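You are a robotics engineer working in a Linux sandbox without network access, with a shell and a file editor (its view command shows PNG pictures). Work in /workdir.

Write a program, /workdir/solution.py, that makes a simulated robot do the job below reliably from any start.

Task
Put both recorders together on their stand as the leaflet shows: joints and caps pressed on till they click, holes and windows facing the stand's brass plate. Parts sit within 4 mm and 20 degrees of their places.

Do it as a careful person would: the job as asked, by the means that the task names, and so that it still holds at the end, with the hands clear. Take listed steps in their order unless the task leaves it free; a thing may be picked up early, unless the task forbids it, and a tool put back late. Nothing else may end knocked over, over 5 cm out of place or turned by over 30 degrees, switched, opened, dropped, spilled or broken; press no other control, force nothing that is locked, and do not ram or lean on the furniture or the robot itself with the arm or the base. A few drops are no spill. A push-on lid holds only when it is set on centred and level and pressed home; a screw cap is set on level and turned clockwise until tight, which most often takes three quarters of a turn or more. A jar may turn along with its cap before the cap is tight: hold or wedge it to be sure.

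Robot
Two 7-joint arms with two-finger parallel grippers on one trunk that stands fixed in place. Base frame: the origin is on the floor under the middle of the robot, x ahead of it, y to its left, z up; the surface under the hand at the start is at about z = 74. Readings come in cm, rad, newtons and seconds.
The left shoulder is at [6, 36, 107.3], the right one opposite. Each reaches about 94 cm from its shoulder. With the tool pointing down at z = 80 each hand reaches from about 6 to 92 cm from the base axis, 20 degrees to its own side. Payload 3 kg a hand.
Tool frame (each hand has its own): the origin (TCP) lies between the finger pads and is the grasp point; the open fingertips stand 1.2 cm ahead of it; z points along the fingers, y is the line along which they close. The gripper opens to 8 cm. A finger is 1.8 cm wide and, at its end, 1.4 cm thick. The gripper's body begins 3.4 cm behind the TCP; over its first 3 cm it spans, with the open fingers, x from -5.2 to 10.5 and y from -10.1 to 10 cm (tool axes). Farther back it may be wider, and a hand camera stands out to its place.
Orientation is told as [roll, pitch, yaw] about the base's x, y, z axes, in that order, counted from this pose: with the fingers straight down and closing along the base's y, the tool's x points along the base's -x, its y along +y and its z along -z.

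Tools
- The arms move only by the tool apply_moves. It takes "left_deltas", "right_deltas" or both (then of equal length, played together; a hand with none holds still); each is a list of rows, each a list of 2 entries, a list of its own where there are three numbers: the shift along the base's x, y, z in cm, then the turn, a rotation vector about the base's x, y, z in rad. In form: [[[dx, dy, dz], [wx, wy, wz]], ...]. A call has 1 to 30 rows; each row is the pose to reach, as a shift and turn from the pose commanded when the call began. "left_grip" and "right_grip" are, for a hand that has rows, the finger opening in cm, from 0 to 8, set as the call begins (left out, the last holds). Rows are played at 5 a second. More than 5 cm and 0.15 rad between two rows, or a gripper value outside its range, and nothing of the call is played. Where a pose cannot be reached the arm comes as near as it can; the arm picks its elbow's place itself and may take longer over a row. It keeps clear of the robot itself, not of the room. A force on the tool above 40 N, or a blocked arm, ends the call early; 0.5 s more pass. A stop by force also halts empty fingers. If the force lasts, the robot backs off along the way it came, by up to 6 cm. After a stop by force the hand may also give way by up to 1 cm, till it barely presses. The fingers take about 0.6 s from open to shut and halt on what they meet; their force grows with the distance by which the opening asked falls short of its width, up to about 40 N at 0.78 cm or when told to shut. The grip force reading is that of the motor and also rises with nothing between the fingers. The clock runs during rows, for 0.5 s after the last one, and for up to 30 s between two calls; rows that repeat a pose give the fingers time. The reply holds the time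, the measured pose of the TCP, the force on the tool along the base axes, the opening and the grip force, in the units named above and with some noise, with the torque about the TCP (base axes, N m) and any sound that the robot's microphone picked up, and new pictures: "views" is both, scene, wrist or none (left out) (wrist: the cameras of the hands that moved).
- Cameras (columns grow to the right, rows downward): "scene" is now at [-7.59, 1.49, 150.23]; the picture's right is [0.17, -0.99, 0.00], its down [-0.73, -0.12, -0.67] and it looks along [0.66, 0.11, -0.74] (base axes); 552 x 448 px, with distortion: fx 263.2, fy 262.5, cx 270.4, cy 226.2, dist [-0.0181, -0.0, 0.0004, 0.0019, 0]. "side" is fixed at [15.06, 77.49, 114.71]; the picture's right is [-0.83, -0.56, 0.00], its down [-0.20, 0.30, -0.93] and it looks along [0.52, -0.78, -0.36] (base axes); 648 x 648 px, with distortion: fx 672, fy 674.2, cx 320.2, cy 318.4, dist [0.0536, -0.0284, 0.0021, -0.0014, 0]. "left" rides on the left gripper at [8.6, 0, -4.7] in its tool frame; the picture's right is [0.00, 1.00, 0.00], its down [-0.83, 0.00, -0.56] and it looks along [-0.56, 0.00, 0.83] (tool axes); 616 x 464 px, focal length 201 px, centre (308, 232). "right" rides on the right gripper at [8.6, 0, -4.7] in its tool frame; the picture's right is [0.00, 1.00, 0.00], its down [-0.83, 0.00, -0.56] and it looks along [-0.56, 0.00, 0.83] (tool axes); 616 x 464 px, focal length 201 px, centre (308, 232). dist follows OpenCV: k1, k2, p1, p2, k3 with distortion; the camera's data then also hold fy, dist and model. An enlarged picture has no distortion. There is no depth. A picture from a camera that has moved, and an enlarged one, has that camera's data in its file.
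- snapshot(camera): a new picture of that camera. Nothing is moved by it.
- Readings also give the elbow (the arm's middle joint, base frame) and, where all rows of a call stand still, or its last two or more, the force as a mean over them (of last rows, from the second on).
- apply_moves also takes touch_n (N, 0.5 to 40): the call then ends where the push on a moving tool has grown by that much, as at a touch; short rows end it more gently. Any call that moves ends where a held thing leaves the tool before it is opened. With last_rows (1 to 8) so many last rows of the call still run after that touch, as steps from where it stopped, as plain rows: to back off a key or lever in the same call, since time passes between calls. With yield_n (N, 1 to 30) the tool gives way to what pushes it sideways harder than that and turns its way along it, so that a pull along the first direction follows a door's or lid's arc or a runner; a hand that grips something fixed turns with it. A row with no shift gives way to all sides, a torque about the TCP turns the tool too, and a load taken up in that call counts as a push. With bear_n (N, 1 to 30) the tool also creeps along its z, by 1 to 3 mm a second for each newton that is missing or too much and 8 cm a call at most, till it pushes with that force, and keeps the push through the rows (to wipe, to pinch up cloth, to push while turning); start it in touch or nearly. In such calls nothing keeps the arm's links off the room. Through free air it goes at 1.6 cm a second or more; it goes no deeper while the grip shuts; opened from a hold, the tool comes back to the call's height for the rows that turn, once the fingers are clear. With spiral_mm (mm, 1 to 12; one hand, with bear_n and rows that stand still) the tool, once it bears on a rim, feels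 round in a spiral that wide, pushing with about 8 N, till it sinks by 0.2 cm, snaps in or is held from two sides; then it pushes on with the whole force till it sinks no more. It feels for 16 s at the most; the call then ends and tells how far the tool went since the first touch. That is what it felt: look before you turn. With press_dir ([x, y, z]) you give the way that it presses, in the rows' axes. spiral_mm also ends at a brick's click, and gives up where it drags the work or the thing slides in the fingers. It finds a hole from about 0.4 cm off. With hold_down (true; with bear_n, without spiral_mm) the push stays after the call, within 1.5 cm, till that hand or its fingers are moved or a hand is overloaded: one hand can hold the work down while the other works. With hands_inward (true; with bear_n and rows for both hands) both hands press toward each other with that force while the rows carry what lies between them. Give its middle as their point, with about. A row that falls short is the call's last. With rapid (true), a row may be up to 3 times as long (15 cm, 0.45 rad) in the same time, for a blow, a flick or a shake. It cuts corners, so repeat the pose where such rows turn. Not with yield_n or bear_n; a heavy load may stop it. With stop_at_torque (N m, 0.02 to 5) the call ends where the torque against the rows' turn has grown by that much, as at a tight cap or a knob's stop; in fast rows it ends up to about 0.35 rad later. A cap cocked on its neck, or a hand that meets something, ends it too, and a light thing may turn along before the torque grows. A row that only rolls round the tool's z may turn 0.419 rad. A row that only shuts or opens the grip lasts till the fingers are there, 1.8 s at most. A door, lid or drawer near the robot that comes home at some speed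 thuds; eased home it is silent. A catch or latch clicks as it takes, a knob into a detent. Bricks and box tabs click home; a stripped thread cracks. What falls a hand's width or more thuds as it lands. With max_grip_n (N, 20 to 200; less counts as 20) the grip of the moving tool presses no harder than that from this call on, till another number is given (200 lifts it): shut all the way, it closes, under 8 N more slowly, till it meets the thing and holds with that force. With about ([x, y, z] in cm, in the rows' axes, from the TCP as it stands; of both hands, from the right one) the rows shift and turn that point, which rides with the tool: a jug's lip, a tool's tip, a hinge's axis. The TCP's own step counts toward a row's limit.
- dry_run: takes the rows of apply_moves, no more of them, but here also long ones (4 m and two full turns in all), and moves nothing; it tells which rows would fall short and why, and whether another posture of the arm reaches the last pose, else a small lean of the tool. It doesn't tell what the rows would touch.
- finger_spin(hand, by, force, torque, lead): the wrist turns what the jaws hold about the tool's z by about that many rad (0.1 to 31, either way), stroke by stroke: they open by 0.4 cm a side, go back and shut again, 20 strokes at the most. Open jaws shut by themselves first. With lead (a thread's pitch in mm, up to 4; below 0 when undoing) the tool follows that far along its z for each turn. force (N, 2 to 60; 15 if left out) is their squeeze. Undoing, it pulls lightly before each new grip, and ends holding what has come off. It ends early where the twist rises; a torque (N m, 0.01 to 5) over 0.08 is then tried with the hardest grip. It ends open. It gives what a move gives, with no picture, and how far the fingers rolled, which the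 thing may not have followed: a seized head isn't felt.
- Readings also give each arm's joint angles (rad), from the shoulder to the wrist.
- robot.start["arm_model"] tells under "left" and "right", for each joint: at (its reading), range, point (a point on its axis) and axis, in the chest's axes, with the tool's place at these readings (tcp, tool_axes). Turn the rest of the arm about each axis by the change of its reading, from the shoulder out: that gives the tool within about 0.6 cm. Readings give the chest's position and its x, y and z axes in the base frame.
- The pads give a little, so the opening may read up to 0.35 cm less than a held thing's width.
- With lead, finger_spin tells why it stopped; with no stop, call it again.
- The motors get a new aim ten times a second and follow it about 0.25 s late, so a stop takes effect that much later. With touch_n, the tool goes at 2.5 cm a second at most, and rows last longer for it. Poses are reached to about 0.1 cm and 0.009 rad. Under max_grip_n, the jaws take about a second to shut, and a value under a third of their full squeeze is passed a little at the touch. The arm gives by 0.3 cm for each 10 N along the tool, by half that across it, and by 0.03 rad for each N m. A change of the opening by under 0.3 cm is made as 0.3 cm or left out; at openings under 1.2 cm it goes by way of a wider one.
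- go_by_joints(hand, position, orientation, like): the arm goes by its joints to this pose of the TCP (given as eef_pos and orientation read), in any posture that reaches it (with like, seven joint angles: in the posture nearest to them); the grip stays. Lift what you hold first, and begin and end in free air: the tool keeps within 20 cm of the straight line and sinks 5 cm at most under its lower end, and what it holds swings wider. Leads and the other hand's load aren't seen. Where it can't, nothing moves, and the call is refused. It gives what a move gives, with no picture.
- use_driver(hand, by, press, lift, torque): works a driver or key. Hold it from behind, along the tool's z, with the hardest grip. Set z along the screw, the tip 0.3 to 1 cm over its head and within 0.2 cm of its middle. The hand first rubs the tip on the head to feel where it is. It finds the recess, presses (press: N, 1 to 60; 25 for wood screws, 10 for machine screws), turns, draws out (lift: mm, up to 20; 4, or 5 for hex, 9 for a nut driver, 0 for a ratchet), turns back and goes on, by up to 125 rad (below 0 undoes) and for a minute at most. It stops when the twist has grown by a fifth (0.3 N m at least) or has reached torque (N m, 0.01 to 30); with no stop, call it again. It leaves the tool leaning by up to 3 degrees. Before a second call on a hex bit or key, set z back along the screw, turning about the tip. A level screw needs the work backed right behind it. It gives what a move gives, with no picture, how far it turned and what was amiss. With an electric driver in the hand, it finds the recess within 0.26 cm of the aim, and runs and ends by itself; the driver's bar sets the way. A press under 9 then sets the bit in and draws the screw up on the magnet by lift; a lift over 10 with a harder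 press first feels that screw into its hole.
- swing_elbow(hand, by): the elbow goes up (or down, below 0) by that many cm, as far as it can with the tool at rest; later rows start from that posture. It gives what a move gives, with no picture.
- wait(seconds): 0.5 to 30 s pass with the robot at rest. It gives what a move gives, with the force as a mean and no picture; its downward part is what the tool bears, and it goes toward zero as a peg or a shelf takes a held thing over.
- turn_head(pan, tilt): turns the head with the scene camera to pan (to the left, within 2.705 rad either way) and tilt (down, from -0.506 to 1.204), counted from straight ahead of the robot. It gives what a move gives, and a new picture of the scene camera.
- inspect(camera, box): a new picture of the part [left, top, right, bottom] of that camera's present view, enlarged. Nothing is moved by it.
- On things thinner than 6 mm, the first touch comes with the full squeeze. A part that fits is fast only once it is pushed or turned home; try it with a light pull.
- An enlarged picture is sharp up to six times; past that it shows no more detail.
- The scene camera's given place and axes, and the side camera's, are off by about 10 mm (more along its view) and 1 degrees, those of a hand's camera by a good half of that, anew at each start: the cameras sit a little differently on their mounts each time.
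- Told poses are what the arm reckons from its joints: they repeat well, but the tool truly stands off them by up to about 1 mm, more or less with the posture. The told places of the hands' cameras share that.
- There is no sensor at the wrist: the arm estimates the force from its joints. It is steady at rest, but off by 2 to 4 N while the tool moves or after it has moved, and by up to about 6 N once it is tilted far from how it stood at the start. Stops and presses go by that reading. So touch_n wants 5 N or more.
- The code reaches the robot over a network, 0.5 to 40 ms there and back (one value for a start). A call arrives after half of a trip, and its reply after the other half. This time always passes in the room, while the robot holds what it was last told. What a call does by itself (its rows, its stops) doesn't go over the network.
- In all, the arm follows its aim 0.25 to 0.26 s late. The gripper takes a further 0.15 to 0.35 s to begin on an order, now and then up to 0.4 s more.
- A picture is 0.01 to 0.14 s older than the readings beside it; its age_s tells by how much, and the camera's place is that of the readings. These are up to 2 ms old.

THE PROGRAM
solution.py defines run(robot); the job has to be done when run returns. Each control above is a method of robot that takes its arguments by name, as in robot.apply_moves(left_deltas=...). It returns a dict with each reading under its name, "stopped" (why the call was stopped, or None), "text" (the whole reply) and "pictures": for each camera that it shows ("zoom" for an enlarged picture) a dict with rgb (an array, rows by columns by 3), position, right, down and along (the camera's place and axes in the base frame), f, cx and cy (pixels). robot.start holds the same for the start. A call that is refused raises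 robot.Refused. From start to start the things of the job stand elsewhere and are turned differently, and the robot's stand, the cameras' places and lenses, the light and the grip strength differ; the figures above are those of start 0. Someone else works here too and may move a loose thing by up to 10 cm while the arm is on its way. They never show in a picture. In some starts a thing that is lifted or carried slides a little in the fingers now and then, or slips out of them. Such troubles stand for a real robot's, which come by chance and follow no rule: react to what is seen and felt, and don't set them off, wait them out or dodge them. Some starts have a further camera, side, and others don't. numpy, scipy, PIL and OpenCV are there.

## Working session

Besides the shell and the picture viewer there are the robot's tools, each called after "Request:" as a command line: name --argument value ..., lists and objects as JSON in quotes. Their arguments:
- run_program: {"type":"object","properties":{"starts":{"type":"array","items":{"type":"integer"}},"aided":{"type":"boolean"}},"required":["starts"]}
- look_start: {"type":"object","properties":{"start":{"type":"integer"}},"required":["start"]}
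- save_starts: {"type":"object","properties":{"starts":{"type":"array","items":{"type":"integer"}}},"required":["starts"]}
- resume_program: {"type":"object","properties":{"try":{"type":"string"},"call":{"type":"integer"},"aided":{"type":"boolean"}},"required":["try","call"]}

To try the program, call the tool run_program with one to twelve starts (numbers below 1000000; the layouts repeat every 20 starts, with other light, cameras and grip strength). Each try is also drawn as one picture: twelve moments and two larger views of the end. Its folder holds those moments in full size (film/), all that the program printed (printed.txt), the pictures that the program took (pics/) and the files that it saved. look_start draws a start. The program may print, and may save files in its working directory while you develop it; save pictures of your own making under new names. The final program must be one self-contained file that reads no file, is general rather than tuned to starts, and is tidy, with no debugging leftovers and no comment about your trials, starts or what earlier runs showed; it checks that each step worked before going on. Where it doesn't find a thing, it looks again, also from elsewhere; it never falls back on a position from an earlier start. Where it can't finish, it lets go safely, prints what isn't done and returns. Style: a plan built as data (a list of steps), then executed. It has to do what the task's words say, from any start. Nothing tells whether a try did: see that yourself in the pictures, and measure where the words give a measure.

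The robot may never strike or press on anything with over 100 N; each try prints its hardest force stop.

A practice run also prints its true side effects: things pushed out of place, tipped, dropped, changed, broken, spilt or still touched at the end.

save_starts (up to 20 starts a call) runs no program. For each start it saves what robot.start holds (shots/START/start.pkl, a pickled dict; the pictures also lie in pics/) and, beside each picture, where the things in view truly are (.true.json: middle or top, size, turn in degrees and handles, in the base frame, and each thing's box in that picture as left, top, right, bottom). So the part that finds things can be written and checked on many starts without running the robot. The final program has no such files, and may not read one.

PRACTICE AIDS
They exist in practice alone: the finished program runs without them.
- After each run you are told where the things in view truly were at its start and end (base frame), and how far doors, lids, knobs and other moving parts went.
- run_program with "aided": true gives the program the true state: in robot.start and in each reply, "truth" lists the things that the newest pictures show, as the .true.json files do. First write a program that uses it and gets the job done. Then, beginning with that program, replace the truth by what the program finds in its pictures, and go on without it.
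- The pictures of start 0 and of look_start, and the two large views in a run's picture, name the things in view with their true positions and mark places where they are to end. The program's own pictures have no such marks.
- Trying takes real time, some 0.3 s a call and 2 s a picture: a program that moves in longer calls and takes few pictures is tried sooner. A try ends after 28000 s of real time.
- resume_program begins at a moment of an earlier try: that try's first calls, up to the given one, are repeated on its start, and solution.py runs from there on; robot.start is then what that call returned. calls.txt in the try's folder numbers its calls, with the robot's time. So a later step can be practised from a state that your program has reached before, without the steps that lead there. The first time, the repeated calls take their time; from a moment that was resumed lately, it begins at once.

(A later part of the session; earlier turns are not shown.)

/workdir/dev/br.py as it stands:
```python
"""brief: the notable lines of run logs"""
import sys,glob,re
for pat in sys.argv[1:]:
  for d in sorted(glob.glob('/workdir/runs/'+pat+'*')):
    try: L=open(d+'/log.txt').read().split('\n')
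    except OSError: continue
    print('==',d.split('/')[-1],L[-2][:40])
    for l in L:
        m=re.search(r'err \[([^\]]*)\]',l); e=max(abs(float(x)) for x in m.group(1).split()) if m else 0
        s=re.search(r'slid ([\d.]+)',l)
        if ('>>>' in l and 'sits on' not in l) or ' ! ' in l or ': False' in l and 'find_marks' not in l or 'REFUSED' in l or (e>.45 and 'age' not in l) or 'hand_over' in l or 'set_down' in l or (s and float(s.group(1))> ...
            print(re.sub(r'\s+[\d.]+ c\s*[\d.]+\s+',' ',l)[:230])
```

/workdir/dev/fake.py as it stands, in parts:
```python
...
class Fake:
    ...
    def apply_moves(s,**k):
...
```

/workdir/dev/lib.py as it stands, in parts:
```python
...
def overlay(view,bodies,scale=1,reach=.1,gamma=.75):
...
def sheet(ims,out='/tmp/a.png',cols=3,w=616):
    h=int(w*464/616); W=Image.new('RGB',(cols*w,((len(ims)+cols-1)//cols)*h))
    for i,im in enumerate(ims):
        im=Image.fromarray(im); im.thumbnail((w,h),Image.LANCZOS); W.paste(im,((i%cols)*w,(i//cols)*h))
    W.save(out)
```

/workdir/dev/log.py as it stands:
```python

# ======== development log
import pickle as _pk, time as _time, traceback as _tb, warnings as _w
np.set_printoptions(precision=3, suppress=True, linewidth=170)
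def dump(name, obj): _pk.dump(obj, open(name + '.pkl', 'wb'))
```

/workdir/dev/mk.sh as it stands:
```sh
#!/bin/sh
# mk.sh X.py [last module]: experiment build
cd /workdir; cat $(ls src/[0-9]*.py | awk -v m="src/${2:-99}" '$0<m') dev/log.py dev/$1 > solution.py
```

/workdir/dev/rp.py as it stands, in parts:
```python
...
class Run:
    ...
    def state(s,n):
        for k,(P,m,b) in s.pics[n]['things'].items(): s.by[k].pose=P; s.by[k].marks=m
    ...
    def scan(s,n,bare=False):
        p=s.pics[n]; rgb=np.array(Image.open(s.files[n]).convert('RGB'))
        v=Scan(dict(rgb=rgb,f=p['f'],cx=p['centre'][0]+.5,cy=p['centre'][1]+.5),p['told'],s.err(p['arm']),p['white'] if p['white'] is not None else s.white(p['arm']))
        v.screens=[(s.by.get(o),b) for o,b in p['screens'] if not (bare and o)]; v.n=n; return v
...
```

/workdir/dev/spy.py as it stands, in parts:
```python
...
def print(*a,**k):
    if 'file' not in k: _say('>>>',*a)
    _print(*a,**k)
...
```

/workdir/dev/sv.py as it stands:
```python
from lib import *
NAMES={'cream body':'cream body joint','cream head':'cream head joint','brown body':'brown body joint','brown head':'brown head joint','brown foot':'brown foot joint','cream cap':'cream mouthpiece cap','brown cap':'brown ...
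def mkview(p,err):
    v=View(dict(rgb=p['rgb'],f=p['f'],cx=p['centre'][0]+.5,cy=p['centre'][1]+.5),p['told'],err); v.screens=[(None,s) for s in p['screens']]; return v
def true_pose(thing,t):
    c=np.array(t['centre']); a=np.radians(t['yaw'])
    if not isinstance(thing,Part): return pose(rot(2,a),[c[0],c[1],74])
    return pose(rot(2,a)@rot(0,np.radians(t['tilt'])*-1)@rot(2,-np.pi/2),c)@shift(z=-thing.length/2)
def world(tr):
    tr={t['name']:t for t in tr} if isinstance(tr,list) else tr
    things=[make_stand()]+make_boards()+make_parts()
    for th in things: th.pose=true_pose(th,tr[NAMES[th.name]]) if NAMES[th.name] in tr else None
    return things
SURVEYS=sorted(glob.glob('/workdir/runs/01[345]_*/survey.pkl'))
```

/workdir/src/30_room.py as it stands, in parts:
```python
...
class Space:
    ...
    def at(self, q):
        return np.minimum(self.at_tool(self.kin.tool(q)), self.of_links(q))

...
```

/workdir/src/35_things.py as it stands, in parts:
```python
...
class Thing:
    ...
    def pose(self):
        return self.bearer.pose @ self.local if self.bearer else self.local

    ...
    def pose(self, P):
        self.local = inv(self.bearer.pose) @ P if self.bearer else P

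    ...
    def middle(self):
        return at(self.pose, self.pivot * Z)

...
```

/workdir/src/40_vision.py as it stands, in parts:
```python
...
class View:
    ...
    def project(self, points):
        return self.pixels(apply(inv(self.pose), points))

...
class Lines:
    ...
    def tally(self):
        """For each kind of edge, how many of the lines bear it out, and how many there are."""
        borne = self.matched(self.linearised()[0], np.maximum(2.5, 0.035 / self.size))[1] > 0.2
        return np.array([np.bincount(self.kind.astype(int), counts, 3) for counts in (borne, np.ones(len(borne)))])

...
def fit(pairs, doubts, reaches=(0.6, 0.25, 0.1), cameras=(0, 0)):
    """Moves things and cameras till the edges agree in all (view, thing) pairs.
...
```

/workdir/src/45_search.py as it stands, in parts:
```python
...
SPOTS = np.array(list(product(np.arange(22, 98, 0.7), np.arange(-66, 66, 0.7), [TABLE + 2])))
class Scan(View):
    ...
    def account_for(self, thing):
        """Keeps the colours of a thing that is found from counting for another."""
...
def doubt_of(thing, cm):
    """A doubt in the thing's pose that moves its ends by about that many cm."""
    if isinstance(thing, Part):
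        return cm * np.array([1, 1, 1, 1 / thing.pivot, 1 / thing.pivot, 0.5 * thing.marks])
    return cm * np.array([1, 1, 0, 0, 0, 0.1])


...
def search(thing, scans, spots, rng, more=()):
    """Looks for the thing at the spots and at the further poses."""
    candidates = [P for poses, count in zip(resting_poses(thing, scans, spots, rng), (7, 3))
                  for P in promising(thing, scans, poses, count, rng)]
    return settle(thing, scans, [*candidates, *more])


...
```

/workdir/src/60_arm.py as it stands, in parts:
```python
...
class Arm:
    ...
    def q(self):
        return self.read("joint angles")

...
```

Request:
run_program --starts '[101,102,103,104,105,106]' --aided true

```text
start 101: the program ran to its end; ended at 547 s after 380 calls; force stops 0; side effects: none; picture: runs/017_start101/film.png
truly, at the start (base frame, cm): recorder stand middle [71.3, 5.0, 76.9], turned 33.0 degrees; cream body joint middle [76.2, -26.0, 76.4], turned -72.0 degrees; brown foot joint middle [71.4, 37.1, 77.5], turned -19.0 degrees; cream head joint middle [76.7, -14.3, 76.4], turned -72.0 degrees; cream mouthpiece cap middle [73.5, -7.4, 75.1], turned 79.0 degrees; brown body joint middle [74.2, 32.6, 76.6], turned -90.0 degrees; brown head joint middle [78.9, 23.6, 76.7], turned -90.0 degrees; brown mouthpiece cap middle [77.6, -8.1, 75.8], turned -171.0 degrees; sopranino parts board middle [74.5, -20.3, 75.2], turned -72.0 degrees; descant parts board middle [74.5, 28.1, 75.3], turned -90.0 degrees
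truly, at the end (base frame, cm): recorder stand middle [71.3, 5.0, 76.9], turned 33.0 degrees; cream body joint middle [75.1, 8.3, 85.0], turned 33.0 degrees; brown foot joint middle [56.6, -6.5, 76.9], turned 24.0 degrees; cream head joint middle [75.1, 8.4, 96.7], turned 32.0 degrees; cream mouthpiece cap middle [75.1, 8.4, 100.2], turned -58.0 degrees; brown body joint middle [74.2, 32.6, 76.6], turned -90.0 degrees; brown head joint middle [78.9, 23.6, 76.7], turned -90.0 degrees; brown mouthpiece cap middle [77.6, -8.1, 75.8], turned -171.0 degrees; closet door middle [42.7, -66.6, 105.6], slid to 88.0 (shut 0.0, open 88.0)
truly, parts that move: closet door slides from 0 (shut) to 880 (open) mm: 880 at the start, 880 to 880 on the way, 880 at the end
The cream body sits on the thin peg.
The cream head sits on the cream body.
The cream cap sits on the cream head.
brown foot: the brown foot is not where it was
brown foot: the brown foot is not where it was
brown foot: the brown foot is not where it was
brown foot: the brown foot is not where it was
brown foot: the brown foot is not where it was
brown foot: the right arm finds no free way
brown foot: the right arm finds no free way
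Stopped: the brown foot could not be put on the thick peg. Not put on: brown foot, brown body, brown head, brown cap.

start 102: the program ran to its end; ended at 581 s after 418 calls; force stops 0; side effects: none; picture: runs/017_start102/film.png
truly, at the start (base frame, cm): recorder stand middle [75.6, 2.2, 76.9], turned -16.0 degrees; cream body joint middle [75.3, -33.0, 76.4], turned -85.0 degrees; brown foot joint middle [69.9, 17.8, 77.5], turned -132.0 degrees; cream head joint middle [78.3, -21.7, 76.4], turned -85.0 degrees; cream mouthpiece cap middle [79.2, -16.3, 75.5], turned -18.0 degrees; brown body joint middle [78.8, 29.5, 76.6], turned -96.0 degrees; brown head joint middle [82.4, 20.0, 76.7], turned -96.0 degrees; brown mouthpiece cap middle [65.1, -25.8, 76.0], turned 100.0 degrees; sopranino parts board middle [74.8, -27.1, 75.2], turned -85.0 degrees; descant parts board middle [78.6, 24.9, 75.3], turned -96.0 degrees
truly, at the end (base frame, cm): recorder stand middle [75.6, 2.2, 76.9], turned -16.0 degrees; cream body joint middle [80.6, 1.6, 85.0], turned -17.0 degrees; brown foot joint middle [71.0, 4.4, 79.5], turned -17.0 degrees; cream head joint middle [80.6, 1.6, 96.6], turned -16.0 degrees; cream mouthpiece cap middle [80.6, 1.6, 100.2], turned 102.0 degrees; brown body joint middle [71.0, 4.4, 90.1], turned -16.0 degrees; brown head joint middle [71.0, 4.4, 103.2], turned -15.0 degrees; brown mouthpiece cap middle [71.1, 4.4, 107.9], turned 58.0 degrees; closet door middle [42.7, -71.6, 105.6], slid to 88.0 (shut 0.0, open 88.0)
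truly, parts that move: closet door slides from 0 (shut) to 880 (open) mm: 880 at the start, 880 to 880 on the way, 880 at the end
The cream body sits on the thin peg.
The cream head sits on the cream body.
The cream cap sits on the cream head.
The brown foot sits on the thick peg.
The brown body sits on the brown foot.
The brown head sits on the brown body.
brown cap: the brown cap is not where it was
brown cap: the brown cap is not where it was
The brown cap sits on the brown head.

start 103: the program ran to its end; ended at 950 s after 673 calls; force stops 0; side effects: none; picture: runs/017_start103/film.png
truly, at the start (base frame, cm): recorder stand middle [59.4, 8.4, 76.9], turned 0.0 degrees; cream body joint middle [61.1, -28.1, 76.4], turned -78.0 degrees; brown foot joint middle [66.2, 16.9, 75.4], turned -15.0 degrees; cream head joint middle [62.8, -16.5, 76.4], turned -78.0 degrees; cream mouthpiece cap middle [70.0, -20.8, 75.7], turned 159.0 degrees; brown body joint middle [59.8, 36.4, 76.6], turned -102.0 degrees; brown head joint middle [62.5, 26.6, 76.7], turned -102.0 degrees; brown mouthpiece cap middle [52.8, -16.6, 76.0], turned -120.0 degrees; descant parts board middle [59.2, 31.9, 75.3], turned -102.0 degrees; sopranino parts board middle [59.9, -22.2, 75.2], turned -78.0 degrees; recorder leaflet middle [87.0, 2.3, 87.3], turned -87.0 degrees
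truly, at the end (base frame, cm): recorder stand middle [59.4, 8.4, 76.9], turned 0.0 degrees; cream body joint middle [64.4, 9.2, 85.0], turned 3.0 degrees; brown foot joint middle [54.4, 9.2, 79.5], turned -1.0 degrees; cream head joint middle [64.4, 9.2, 96.6], turned 0.0 degrees; cream mouthpiece cap middle [64.4, 9.2, 100.2], turned 178.0 degrees; brown body joint middle [54.4, 9.2, 90.1], turned 5.0 degrees; brown head joint middle [54.4, 9.2, 103.3], turned 2.0 degrees; brown mouthpiece cap middle [54.4, 9.2, 108.0], turned -156.0 degrees; closet door middle [27.7, -66.6, 105.6], slid to 88.0 (shut 0.0, open 88.0); descant parts board middle [59.2, 32.0, 75.3], turned -102.0 degrees
truly, parts that move: closet door slides from 0 (shut) to 880 (open) mm: 880 at the start, 880 to 880 on the way, 880 at the end
The cream body sits on the thin peg.
The cream head sits on the cream body.
The cream cap sits on the cream head.
brown foot: a move of the left arm was refused: it found no way there; nothing moved
The brown foot sits on the thick peg.
The brown body sits on the brown foot.
brown head: the brown head did not go onto its place
brown head: the brown head did not go onto its place
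brown head: the brown head did not go onto its place
brown head: the right arm finds no free way
brown head: the brown head did not go onto its place
brown head: the right arm finds no free way
The brown head sits on the brown body.
brown cap: the brown cap is not where it was
brown cap: the brown cap is not where it was
brown cap: the brown cap is not where it was
The brown cap sits on the brown head.

start 104: the program ran to its end; ended at 400 s after 287 calls; force stops 0; side effects: rec small head is still touched; picture: runs/017_start104/film.png
truly, at the start (base frame, cm): recorder stand middle [63.2, 0.8, 76.9], turned 122.0 degrees; cream body joint middle [68.1, -30.0, 76.4], turned -96.0 degrees; brown foot joint middle [60.7, 12.7, 76.9], turned -60.0 degrees; cream head joint middle [73.2, -19.5, 76.4], turned -96.0 degrees; cream mouthpiece cap middle [63.5, -16.0, 75.7], turned 76.0 degrees; brown body joint middle [68.2, 30.0, 76.6], turned -90.0 degrees; brown head joint middle [72.9, 21.0, 76.7], turned -90.0 degrees; brown mouthpiece cap middle [54.7, -25.3, 75.7], turned -82.0 degrees; descant parts board middle [68.5, 25.5, 75.3], turned -90.0 degrees; sopranino parts board middle [68.7, -24.1, 75.2], turned -96.0 degrees
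truly, at the end (base frame, cm): recorder stand middle [63.2, 0.8, 76.9], turned 122.0 degrees; cream body joint middle [59.8, 4.7, 91.2], turned 130.0 degrees; brown foot joint middle [60.7, 12.7, 76.9], turned -60.0 degrees; cream head joint middle [59.9, 4.7, 102.8], turned 123.0 degrees; cream mouthpiece cap middle [63.5, -16.0, 75.7], turned 76.0 degrees; brown body joint middle [68.2, 30.0, 76.6], turned -90.0 degrees; brown head joint middle [72.9, 21.0, 76.7], turned -90.0 degrees; brown mouthpiece cap middle [54.7, -25.3, 75.7], turned -82.0 degrees; closet door middle [37.7, -71.6, 105.6], slid to 88.0 (shut 0.0, open 88.0); descant parts board middle [68.5, 25.5, 75.3], turned -90.0 degrees; sopranino parts board middle [68.7, -24.1, 75.2], turned -96.0 degrees; recorder leaflet middle [95.8, -8.8, 87.3], turned -99.0 degrees
truly, parts that move: closet door slides from 0 (shut) to 880 (open) mm: 880 at the start, 880 to 880 on the way, 880 at the end
The cream body sits on the thin peg.
cream head: the cream head did not go onto its place
cream head: the cream head and its place could not be measured
cream head: the cream head and its place could not be measured
cream head: the cream head and its place could not be measured
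cream head: the cream head and its place could not be measured
cream head: the cream head and its place could not be measured
cream head: the cream head and its place could not be measured
Stopped: the cream head could not be put on the cream body. Not put on: cream head, cream cap, brown foot, brown body, brown head, brown cap.
The left hand is not clear: there is no place to set the cream head down.

start 105: the program ran to its end; ended at 712 s after 509 calls; force stops 0; side effects: none; picture: runs/017_start105/film.png
truly, at the start (base frame, cm): recorder stand middle [65.1, 0.9, 76.9], turned -14.0 degrees; cream body joint middle [75.0, -31.9, 76.4], turned -99.0 degrees; brown foot joint middle [82.0, 34.0, 77.5], turned 73.0 degrees; cream head joint middle [80.8, -21.7, 76.4], turned -99.0 degrees; cream mouthpiece cap middle [82.5, -27.3, 75.7], turned 177.0 degrees; brown body joint middle [75.6, 31.7, 76.6], turned -115.0 degrees; brown head joint middle [76.0, 21.6, 76.7], turned -115.0 degrees; brown mouthpiece cap middle [76.5, -26.7, 76.0], turned -171.0 degrees; descant parts board middle [73.9, 27.5, 75.3], turned -115.0 degrees; sopranino parts board middle [76.1, -26.0, 75.2], turned -99.0 degrees
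truly, at the end (base frame, cm): recorder stand middle [65.1, 1.0, 76.9], turned -14.0 degrees; cream body joint middle [70.1, 0.5, 85.0], turned -15.0 degrees; brown foot joint middle [60.5, 3.0, 79.5], turned -16.0 degrees; cream head joint middle [70.1, 0.5, 96.6], turned -15.0 degrees; cream mouthpiece cap middle [70.1, 0.5, 100.2], turned 166.0 degrees; brown body joint middle [60.5, 3.0, 90.1], turned -13.0 degrees; brown head joint middle [60.4, 2.9, 103.2], turned -13.0 degrees; brown mouthpiece cap middle [60.4, 2.9, 108.0], turned -148.0 degrees; closet door middle [42.7, -71.6, 105.6], slid to 88.0 (shut 0.0, open 88.0)
truly, parts that move: closet door slides from 0 (shut) to 880 (open) mm: 880 at the start, 880 to 880 on the way, 880 at the end
The cream body sits on the thin peg.
The cream head sits on the cream body.
The cream cap sits on the cream head.
brown foot: the brown foot did not go onto its place
brown foot: the left arm finds no free way
The brown foot sits on the thick peg.
The brown body sits on the brown foot.
The brown head sits on the brown body.
The brown cap sits on the brown head.

start 106: the program ran to its end; ended at 575 s after 409 calls; force stops 0; side effects: none; picture: runs/017_start106/film.png
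truly, at the start (base frame, cm): recorder stand middle [56.3, -7.1, 76.9], turned -23.0 degrees; cream body joint middle [60.2, -41.8, 76.4], turned -85.0 degrees; brown foot joint middle [47.6, 2.8, 75.4], turned 159.0 degrees; cream head joint middle [63.1, -30.5, 76.4], turned -85.0 degrees; cream mouthpiece cap middle [60.3, -21.2, 75.1], turned 83.0 degrees; brown body joint middle [58.2, 20.0, 76.6], turned -90.0 degrees; brown head joint middle [62.9, 11.0, 76.7], turned -90.0 degrees; brown mouthpiece cap middle [50.6, -33.9, 76.0], turned -24.0 degrees; descant parts board middle [58.5, 15.5, 75.3], turned -90.0 degrees; sopranino parts board middle [59.7, -35.9, 75.2], turned -85.0 degrees; yellow paint bottle middle [91.8, 26.3, 81.8], turned -82.0 degrees; blue paint bottle middle [93.0, 18.1, 81.8], turned -68.0 degrees; recorder leaflet middle [87.9, -10.3, 87.3], turned -89.0 degrees; red paint bottle middle [93.0, 34.5, 81.8], turned -96.0 degrees
truly, at the end (base frame, cm): recorder stand middle [56.3, -7.1, 76.9], turned -23.0 degrees; cream body joint middle [61.2, -8.4, 85.0], turned -24.0 degrees; brown foot joint middle [52.0, -4.5, 79.5], turned -24.0 degrees; cream head joint middle [61.2, -8.4, 96.6], turned -23.0 degrees; cream mouthpiece cap middle [61.2, -8.4, 100.2], turned -48.0 degrees; brown body joint middle [52.0, -4.4, 90.1], turned -22.0 degrees; brown head joint middle [52.0, -4.4, 103.2], turned -24.0 degrees; brown mouthpiece cap middle [52.0, -4.3, 107.9], turned -140.0 degrees; sopranino parts board middle [59.6, -35.9, 75.2], turned -85.0 degrees
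truly, parts that move: closet door slides from 0 (shut) to 880 (open) mm: 880 at the start, 880 to 880 on the way, 880 at the end
The cream body sits on the thin peg.
The cream head sits on the cream body.
cream cap: the cream cap is not where it was
The cream cap sits on the cream head.
The brown foot sits on the thick peg.
The brown body sits on the brown foot.
The brown head sits on the brown body.
The brown cap sits on the brown head.
```

```bash
cd /workdir/dev; python br.py 017
```

```text
== 017_start101  380  546.8 c 32.2  end rss 251
  78 press cream body err [-0.01 -0.05 -0.02] tilt 0/0 yaw -0 | 2.99:-0S 2.76:-0 2.57:1 2.37:0 2.13:1 1.95:2 1.76:1 1.56:2 1.37:2 1.17:2 0.91:2 0.80:2 0.61:2 0.39:3 0.20:3 0.00:3 0.00:7 0.00:10 0.00:14 0.00:3
  94 check_hold: slid 0.26 z9.5 t1 a-110 s0.2
 137 check_hold: slid 0.21 z1.0 t-1 a4 s0.1
 137 hand_over 
 247 settle: False brown foot [243, 247] 42/91 98/140 0/0 col 0.89 err [-0.07 -0.27 -0.03] tilt 1/0 yaw 109
 247 >>> brown foot: the brown foot is not where it was
 265 settle: False brown foot [262, 265] 44/82 99/157 0/0 col 0.87 err [ 0.15 -0.2   0.04] tilt 1/0 yaw 109
 265 >>> brown foot: the brown foot is not where it was
 286 settle: False brown foot [282, 286] 58/94 89/141 0/0 col 0.96 err [-0.05 -0.28 -0.02] tilt 1/0 yaw 109
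 286 >>> brown foot: the brown foot is not where it was
 305 settle: False brown foot [302, 305] 49/88 98/150 0/0 col 0.91 err [ 0.01 -0.22  0.1 ] tilt 0/0 yaw 109
 305 >>> brown foot: the brown foot is not where it was
 326 settle: False brown foot [321, 326] 48/89 92/139 0/0 col 0.85 err [-0.07 -0.1   0.03] tilt 0/0 yaw 109
 326 >>> brown foot: the brown foot is not where it was
 370 >>> brown foot: the right arm finds no free way
 374 >>> brown foot: the right arm finds no free way
 374 >>> Stopped: the brown foot could not be put on the thick peg. Not put on: brown foot, brown body, brown head, brown cap.
 374 set_down 
== 017_start102  418  580.9 c 32.2  end rss 231
  45 check_hold: slid 0.29 z9.3 t0 a9 s0.2
 242 check_hold: slid 0.35 z10.2 t0 a-12 s0.4
 330 settle: False brown cap [326, 330] 21/50 57/70 0/0 col 1.00 err [0.   0.06 0.02] tilt 90/90
 330 >>> brown cap: the brown cap is not where it was
 352 settle: False brown cap [349, 352] 24/50 59/71 0/0 col 1.01 err [-0.11  0.    0.05] tilt 90/90
 352 >>> brown cap: the brown cap is not where it was
 382 check_hold: slid 0.22 z2.0 t-3 a-1 s0.5
== 017_start103  666  949.7 c 48.4  end rss 260
  24 settle: True sopranino board [15, 17, 21, 24] 0/0 141/145 0/0 col 0.96 err [-0.91 54.11] yaw -23.7
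  24 settle: True descant board [15, 17, 21, 24] 0/0 183/191 0/0 col 0.96 err [  0.57 -54.1 ] yaw 23.5
  47 check_hold: slid 0.45 z11.5 t15 a4 s0.0
 156 set_down 
 236 hand_over 
 281 REFUSED go_by_joints it found no way there; nothing moved
 282 REFUSED go_by_joints it found no way there; nothing moved
 283 REFUSED go_by_joints it found no way there; nothing moved
 282 >>> brown foot: a move of the left arm was refused: it found no way there; nothing moved
 317 press brown foot err [-0.05 -0.1   0.01] tilt 0/1 yaw 2 | 2.97:0S 2.95:4 2.55:-0 2.35:0 2.19:0 1.99:1 1.77:1 1.57:1 1.37:1 1.17:0 0.95:-0 0.77:0 0.55:1 0.32:2 0.20:1 0.01:2 0.00:5 0.00:9 -0.04:13 -0.03:2
 419 press brown head err [-0.    0.02 -0.04] tilt 0/0 yaw -4 | 1.64:0S 1.63:6 1.63:11 1.63:16 1.64:1
 420 >>> brown head: the brown head did not go onto its place
 439 REFUSED go_by_joints it found no way there; nothing moved
 440 REFUSED go_by_joints it found no way there; nothing moved
 448 press brown head err [-0.03 -0.04  0.01] tilt 0/0 yaw 2 | 1.79:1S 1.78:7 1.77:13 1.81:2
 449 >>> brown head: the brown head did not go onto its place
 471 press brown head err [-0.07  0.    0.05] tilt 0/0 yaw 2 | 1.81:1S 1.80:7 1.80:12 1.81:1
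 472 >>> brown head: the brown head did not go onto its place
 483 check_hold: slid 0.36 z5.4 t14 a3 s0.0
 485 >>> brown head: the right arm finds no free way
 498 REFUSED go_by_joints it found no way there; nothing moved
 507 press brown head err [-0.04 -0.04 -0.02] tilt 0/0 yaw 2 | 1.74:0S 1.73:6 1.71:11 1.75:0
 508 >>> brown head: the brown head did not go onto its place
 522 >>> brown head: the right arm finds no free way
 527 REFUSED go_by_joints it found no way there; nothing moved
 554 press brown head err [-0.1 -0.1 -0. ] tilt 0/1 yaw -2 | 1.05:2S 1.04:6 0.79:7 0.65:7 0.58:10 0.51:13 0.43:17 0.38:19 0.08:17! 0.08:1
 567 settle: False brown cap [564, 567] 45/50 22/55 0/0 col 0.98 err [ 0.02 -0.04 -0.24] tilt 90/90
 567 >>> brown cap: the brown cap is not where it was
 584 settle: False brown cap [582, 584] 44/50 22/58 0/0 col 1.01 err [ 0.    0.02 -0.22] tilt 90/90
 584 >>> brown cap: the brown cap is not where it was
 604 settle: False brown cap [600, 604] 45/50 24/61 0/0 col 0.94 err [ 0.12 -0.05 -0.15] tilt 90/90
 604 >>> brown cap: the brown cap is not where it was
== 017_start104  287  399.9 c 25.9  end rss 253
  24 settle: True brown cap [15, 17, 21, 24] 46/48 34/34 0/0 col 0.90 err [-0.08 -0.12  0.47] tilt 3/180
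      brown cap err [-0.08 -0.12  0.47] tilt 3/180 46/48 34/34 0/0
 113 check_hold: slid 0.22 z11.9 t1 a40 s0.1
 167 hand_over 
 171 check_hold: slid 0.26 z0.8 t-2 a13 s0.1
 205 press cream head err [-0.1  -0.1   0.24] tilt 0/1 yaw 0 | 1.21:1S 1.19:4 1.18:8 0.97:9 0.92:13 0.93:1
 206 >>> cream head: the cream head did not go onto its place
 218 recognised: False cream body 79/97 6/46 0/0 err [-0.15 -0.07 -1.65] tilt 0/0 yaw 10
 218 measure: False [212, 215, 218]
 219 >>> cream head: the cream head and its place could not be measured
 224 ! apply_moves None heard: snap
 231 recognised: False cream body 74/98 8/52 0/0 err [-0.16 -0.03 -3.28] tilt 1/0 yaw 5
 231 measure: False [225, 228, 231]
 232 >>> cream head: the cream head and its place could not be measured
 244 recognised: False cream body 66/87 12/57 0/0 err [-0.15 -0.05 -2.31] tilt 1/0 yaw 8
 244 measure: False [238, 241, 244]
 245 >>> cream head: the cream head and its place could not be measured
 257 recognised: False cream body 87/107 11/56 0/0 err [-0.06 -0.01 -2.41] tilt 1/1 yaw -20
 257 measure: False [251, 254, 257]
 258 >>> cream head: the cream head and its place could not be measured
 270 recognised: False cream body 85/105 15/50 0/0 err [-0.11  0.02 -2.01] tilt 0/0 yaw 9
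 270 measure: False [264, 268, 270]
 271 >>> cream head: the cream head and its place could not be measured
 284 recognised: False cream body 68/99 15/66 0/0 err [-0.29  0.13 -1.92] tilt 0/0 yaw -15
 284 measure: False [277, 281, 284]
 285 >>> cream head: the cream head and its place could not be measured
 285 >>> Stopped: the cream head could not be put on the cream body. Not put on: cream head, cream cap, brown foot, brown body, brown head, brown cap.
 285 set_down 
 285 >>> The left hand is not clear: there is no place to set the cream head down.
== 017_start105  508  711.8 c 37.6  end rss 233
 268 press brown foot err [ 0.04 -0.02  0.03] tilt 0/0 yaw -8 | 3.01:4S 3.00:7 2.98:11 2.97:13 2.98:4
 269 >>> brown foot: the brown foot did not go onto its place
 326 >>> brown foot: the left arm finds no free way
 332 REFUSED go_by_joints it found no way there; nothing moved
== 017_start106  408  575.1 c 28.1  end rss 229
  50 REFUSED go_by_joints it found no way there; nothing moved
 130 settle: False cream cap [126, 130] 38/38 37/68 0/0 col 0.98 err [-0.13  0.02  0.08] tilt 90/91
 130 >>> cream cap: the cream cap is not where it was
 216 hand_over 
 354 press brown head err [-0.06 -0.01 -0.02] tilt 0/0 yaw 1 | 0.99:0S 0.97:6 0.79:5 0.63:6 0.50:10 0.41:14 0.33:17 0.28:22 -0.05:16! -0.04:0
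```

```bash
cd /workdir/dev; cat > v1.py <<'E'
from rp import *
ims=[]
for r,name,ns in (('017_start101','brown foot',(243,247)),('017_start102','brown cap',(326,330)),('017_start103','brown cap',(564,567)),('017_start106','cream cap',(126,130))):
    R=Run(r); R.state(ns[0]); p=R.by[name]; S=[R.scan(n) for n in ns]
    for s in S:
        for t in [R.stand,*R.parts]:
            if t is not p: s.account_for(t)
    P0=p.pose; ok=search(p,S,SPOTS[norm((SPOTS-p.middle)[:,:2],axis=1)<1.6],np.random.default_rng(0),[p.pose]); print(r,ok,p.tally.ravel(),R.pics[ns[0]]['arm'],[s.pose[:3,3].round(0) for s in S])
    for s in S:
        im=overlay(s,[p]); u=s.project(p.middle[None])[0].astype(int); h=190; ims.append(np.pad(im,((h,h),(h,h),(0,0)))[u[1]:u[1]+2*h,u[0]:u[0]+2*h])
    P=p.pose
    for s in S: p.pose=P; fit([(s,p)],{p:doubt_of(p,.22)},(.5,.25)); print('   single',p.tally.ravel(),(inv(s.pose)[:3,:3]@(p.middle-at(P,p.pivot*Z))).round(2))
sheet(ims,cols=4,w=500)
E
python v1.py
```

```text
017_start101 False [ 44.  97.   0.  92. 141.   0.] left [array([69., 19., 91.]), array([70., 55., 92.])]
   single [34. 61.  0. 46. 66.  0.] [-0.13  0.02  0.08]
   single [40. 75.  0. 46. 75.  0.] [-0.    0.03 -0.16]
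017_start102 False [21. 56.  0. 50. 70.  0.] right [array([ 51., -35.,  92.]), array([ 79., -19.,  93.])]
   single [24. 48.  0. 24. 48.  0.] [ 0.01 -0.   -0.15]
   single [24. 19.  0. 26. 21.  0.] [ 0.07 -0.02 -0.07]
017_start103 False [42. 20.  0. 52. 55.  0.] right [array([ 38., -15.,  93.]), array([ 65., -19.,  93.])]
   single [26. 23.  0. 26. 23.  0.] [-0.    0.03 -0.27]
   single [24. 38.  0. 24. 46.  0.] [-0.28 -0.1  -0.21]
017_start106 False [38. 37.  0. 38. 68.  0.] right [array([ 46., -28.,  88.]), array([ 75., -17.,  89.])]
   single [18. 20.  0. 18. 20.  0.] [ 0.01 -0.01  0.05]
   single [17. 45.  0. 18. 48.  0.] [ 0.14 -0.09 -0.15]
```

View /tmp/a.png

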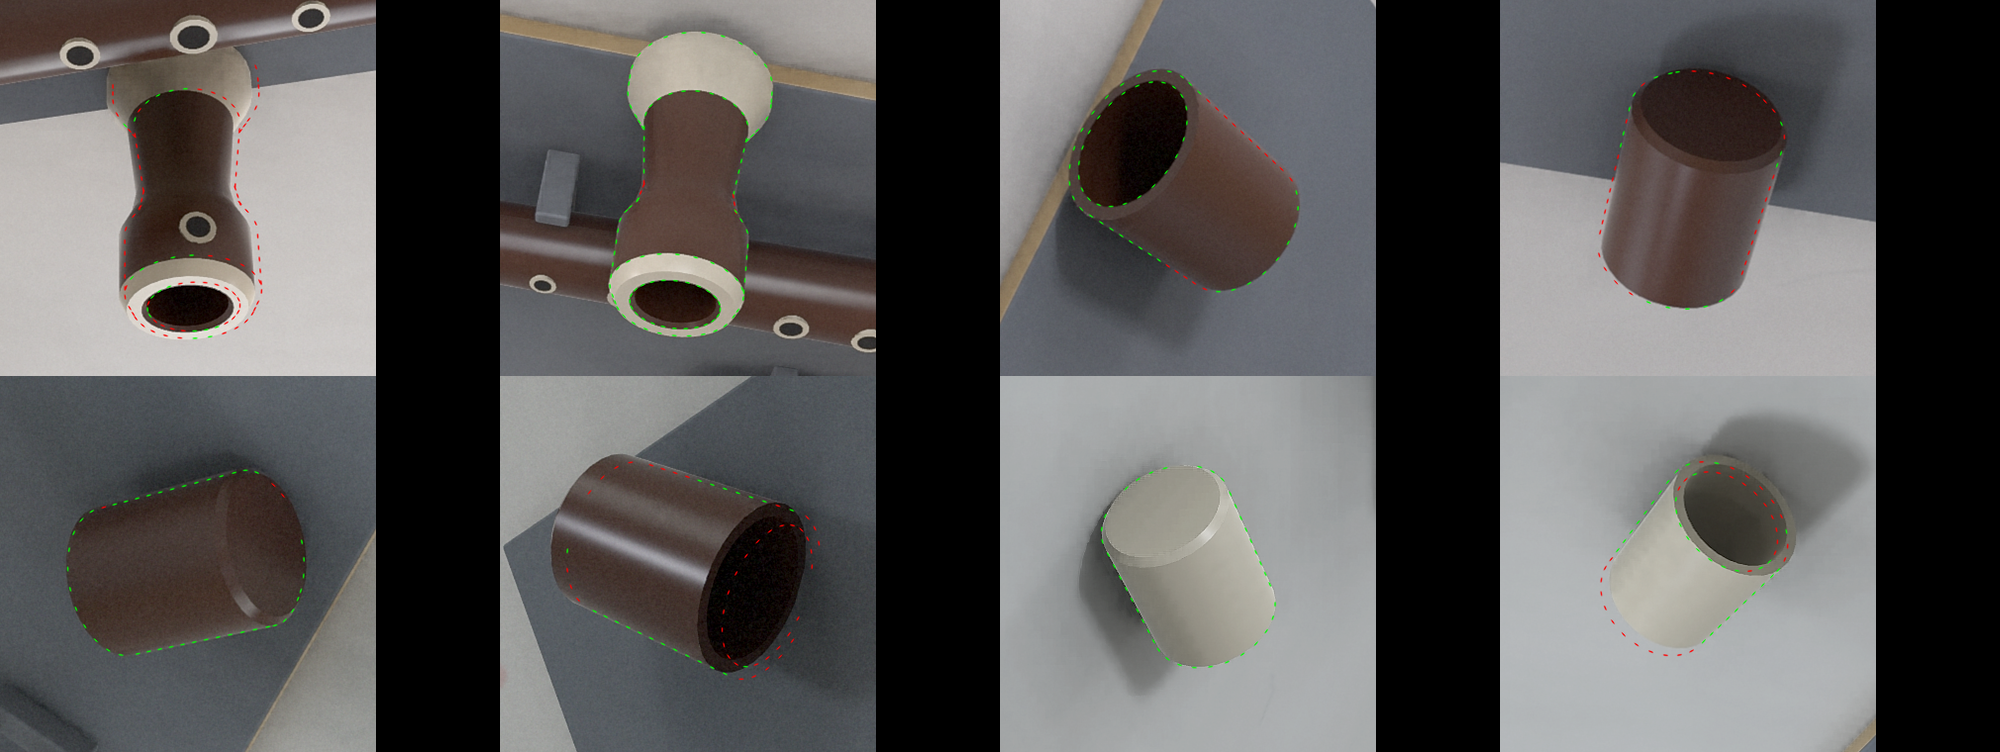

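```bash
cd /workdir/dev; awk '$1>=385 && $1<=472' ../runs/017_start103/log.txt | cut -c1-175 | grep -v REFUSED; awk '$1>=186 && $1<=206' ../runs/017_start104/log.txt | cut -c1-175;  awk '$1>=250 && $1<=269' ../runs/017_start105/log.txt | cut -c1-175
```

```text
 388  551.4 c 32.4    settle: True brown head [384, 388] 139/159 111/130 0/0 col 0.81 err [-0.05 -0.06  0.08] tilt 90/90
 388  551.4 c 32.4    find_marks: True [384, 388] 137/158 109/126 36/36 err [-0.05 -0.06  0.08] tilt 90/90
 388  551.4 c 32.4   misfit: aside 18.83 height -20.61 lean 1.571 turn 2.94
 390  556.0 c 33.4   take ('left', 'z5.2 t15 a4 s0.0')
 392  557.0 c 33.4    recognised: True brown head 64/66 39/51 18/18 err [ 0.04 -0.08  0.08] tilt 90/90
 394  558.4 c 33.5    recognised: True brown head 41/60 39/52 0/0 err [ 0.07 -0.09  0.06] tilt 90/90
 396  562.5 c 33.5   take: gap 2.37 want 2.30
 398  564.9 c 33.5   recognised: True brown head 37/43 25/36 0/0 err [-0.02 -0.09  0.09] tilt 90/90
 398  564.9 c 33.5   check_hold: slid 0.08 z5.1 t15 a5 s0.1
 398  564.9 c 33.6   mount ('left', '')
 402  570.1 c 33.7    recognised: True brown head 38/43 25/36 0/0 err [-0.09 -0.1  -0.03] tilt 0/0 yaw 0
 402  570.1 c 33.7    check_hold: slid 0.04 z5.2 t15 a5 s0.0
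 412  585.3 c 34.6    recognised: True brown head 68/84 72/83 0/0 err [-0.05 -0.05 -0.08] tilt 0/0 yaw -4
 412  585.3 c 34.6    recognised: True brown body 126/181 0/1 0/0 err [-0.08 -0.31 -0.09] tilt 0/0 yaw -1
 412  585.3 c 34.6    measure: True [404, 409, 412]
 419  593.8 c 34.6    press brown head err [-0.    0.02 -0.04] tilt 0/0 yaw -4 | 1.64:0S 1.63:6 1.63:11 1.63:16 1.64:1
 420  595.7 c 34.6   >>> brown head: the brown head did not go onto its place
 420  595.7 c 34.6   mount ('left', '')
 426  604.2 c 34.7    recognised: True brown head 35/43 25/36 0/0 err [-0.08 -0.12  0.01] tilt 0/0 yaw -4
 426  604.2 c 34.7    check_hold: slid 0.15 z5.2 t15 a9 s0.0
 442  628.9 c 36.1    recognised: True brown head 88/102 93/111 8/9 err [-0.01 -0.01  0.03] tilt 0/0 yaw 2
 442  628.9 c 36.1    recognised: True brown body 66/71 21/22 12/16 err [-0.09 -0.36 -0.18] tilt 1/0 yaw -3
 442  628.9 c 36.1    measure: True [428, 432, 442]
 448  636.2 c 36.2    press brown head err [-0.03 -0.04  0.01] tilt 0/0 yaw 2 | 1.79:1S 1.78:7 1.77:13 1.81:2
 449  638.0 c 36.2   >>> brown head: the brown head did not go onto its place
 449  638.0 c 36.2   mount ('left', '')
 455  645.8 c 36.5    recognised: True brown head 38/43 27/37 0/0 err [-0.05 -0.17  0.08] tilt 0/0 yaw 2
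 455  645.8 c 36.5    check_hold: slid 0.13 z5.2 t15 a3 s0.0
 465  659.4 c 37.1    recognised: True brown head 70/82 63/76 0/0 err [-0.07 -0.08 -0.01] tilt 0/0 yaw 2
 465  659.4 c 37.1    recognised: True brown body 50/51 0/0 0/0 err [-0.11 -0.41 -0.18] tilt 1/0 yaw -3
 465  659.4 c 37.1    measure: True [457, 460, 465]
 471  666.6 c 37.1    press brown head err [-0.07  0.    0.05] tilt 0/0 yaw 2 | 1.81:1S 1.80:7 1.80:12 1.81:1
 472  668.4 c 37.1   >>> brown head: the brown head did not go onto its place
 472  668.4 c 37.1   mount ('left', '')
 188  274.6 c 22.0    recognised: True cream head 45/46 48/48 0/0 err [-0.17 -0.14  0.27] tilt 0/0 yaw 0
 188  274.6 c 22.0    check_hold: slid 0.09 z6.3 t-0 a173 s0.1
 197  286.1 c 22.4    recognised: True cream head 107/140 62/117 0/0 err [-0.08 -0.1   0.26] tilt 0/0 yaw 0
 197  286.1 c 22.4    recognised: True cream body 109/113 50/54 0/0 err [-0.06 -0.09 -0.15] tilt 0/0 yaw -4
 197  286.1 c 22.4    measure: True [190, 194, 197]
 205  295.6 c 22.4    press cream head err [-0.1  -0.1   0.24] tilt 0/1 yaw 0 | 1.21:1S 1.19:4 1.18:8 0.97:9 0.92:13 0.93:1
 206  297.5 c 22.4   >>> cream head: the cream head did not go onto its place
 206  297.5 c 22.4   mount ('left', '')
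 250  349.8 c 20.1    recognised: True brown foot 31/32 70/70 0/0 err [-0.06  0.11  0.09] tilt 0/0 yaw -8
 250  349.8 c 20.1    check_hold: slid 0.00 z4.8 t90 a-165 s0.0
 261  365.5 c 20.8    recognised: True brown foot 102/104 175/179 0/0 err [-0.06  0.04 -0.04] tilt 0/0 yaw -8
 261  365.5 c 20.8    recognised: True stand 61/63 206/213 0/0 err [0.02 0.  ] yaw -0.2
 261  365.5 c 20.8    measure: True [252, 256, 261]
 261  365.5 c 21.0    find_marks: False [252, 256, 261] 102/104 175/179 0/0 err [-0.06  0.04 -0.04] tilt 0/0 yaw -8
 268  373.7 c 21.0    press brown foot err [ 0.04 -0.02  0.03] tilt 0/0 yaw -8 | 3.01:4S 3.00:7 2.98:11 2.97:13 2.98:4
 269  375.6 c 21.0   >>> brown foot: the brown foot did not go onto its place
 269  375.6 c 21.0   mount ('right', 'any turn')
```

```bash
cd /workdir/dev; cat > v2.py <<'E'
from rp import *
def redo(r,ns,a,b,cams=(.05,.001)):
    R=Run(r); R.state(ns[0]); S=[R.scan(n) for n in ns]; p,q=R.by[a],R.by[b]
    fit(list(product(S,(p,q))),{p:doubt_of(p,.2),q:doubt_of(q,.12)},(.5,.25,.1),cameras=cams); print(r,p.tally.ravel(),q.tally.ravel(),p.middle,q.middle,[s.error[:3,3].round(2) for s in S])
    return [overlay(s,[p,q]) for s in S]
if __name__=='__main__':
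    sheet(redo('017_start103',(404,409,412),'brown head','brown body')+redo('017_start103',(457,460,465),'brown head','brown body')+redo('017_start104',(190,194,197),'cream head','cream body'),cols=3,w=560)
E
python v2.py
```

```text
017_start103 [69. 72.  0. 84. 83.  0.] [125.   0.   0. 180.   1.   0.] [ 54.449   9.256 106.128] [54.315  8.886 90.022] [array([ 0.28, -0.63, -0.28]), array([-0.62, -0.32,  0.15]), array([-0.58, -0.25,  0.15])]
017_start103 [72. 61.  0. 82. 75.  0.] [51.  0.  0. 51.  0.  0.] [ 54.229   8.922 106.087] [54.29   8.791 89.923] [array([ 0.27, -0.61, -0.32]), array([-0.62, -0.32,  0.15]), array([-0.63, -0.26,  0.16])]
017_start104 [111.  54.   0. 141. 115.   0.] [110.  51.   0. 114.  55.   0.] [59.835  4.713 99.227] [59.738  4.619 84.854] [array([ 0.01, -0.32, -0.42]), array([-0.06,  0.19,  0.9 ]), array([-0.1 ,  0.06,  0.9 ])]
```

View /tmp/a.png

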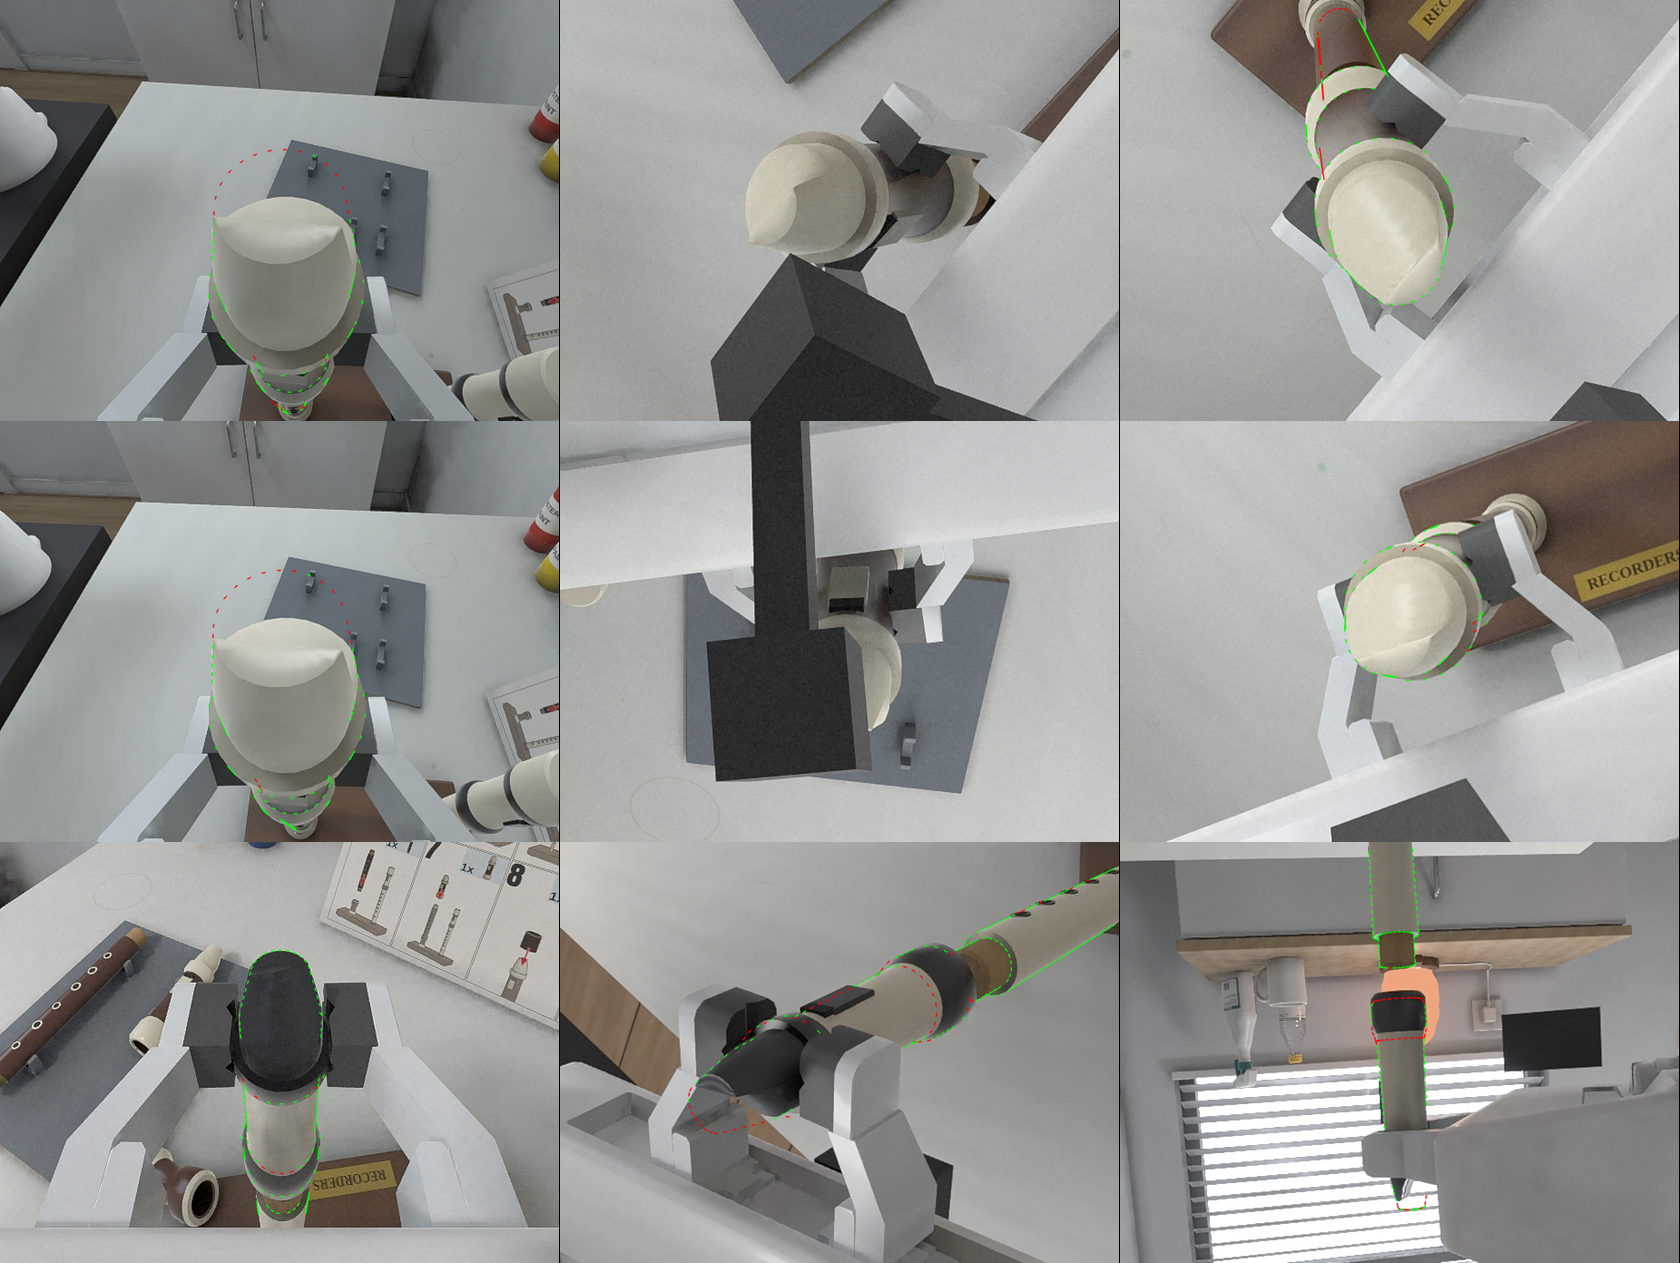

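```bash
cd /workdir/dev; sed -n '258,270p' ../runs/017_start105/calls.txt; grep -n "" ../runs/017_start103/calls.txt | sed -n '443,456p' | cut -d: -f2; cat > sp.py <<'E'
def run(robot):
    r=robot.start; print({k:r[k] for k in r if k.startswith('left') and 'joint' not in k})
    z=[[[0,0,0],[0,0,0]]]
    r=robot.apply_moves(left_deltas=z*5,bear_n=12,spiral_mm=3,press_dir=[0,0,-1]); print(r['text'][:900])
    r=robot.apply_moves(left_deltas=z*4); print(r['left_eef_pos'],r['left_force'])
E
sh mk.sh sp.py
```

```text
258 362.0 s go_by_joints
259 364.0 s go_by_joints
260 365.5 s go_by_joints
261 365.5 s inspect
262 366.9 s apply_moves
263 367.8 s apply_moves
264 369.3 s apply_moves
265 370.4 s apply_moves
266 371.5 s apply_moves
267 372.6 s apply_moves
268 373.7 s apply_moves
269 375.6 s apply_moves
270 377.7 s go_by_joints
443 630.5 s apply_moves
444 631.4 s apply_moves
445 632.8 s apply_moves
446 634.0 s apply_moves
447 635.1 s apply_moves
448 636.2 s apply_moves
449 638.0 s apply_moves
450 639.6 s go_by_joints
451 641.6 s go_by_joints
452 643.3 s go_by_joints
453 645.0 s go_by_joints
454 645.8 s go_by_joints
455 645.9 s inspect
456 647.2 s apply_moves
```

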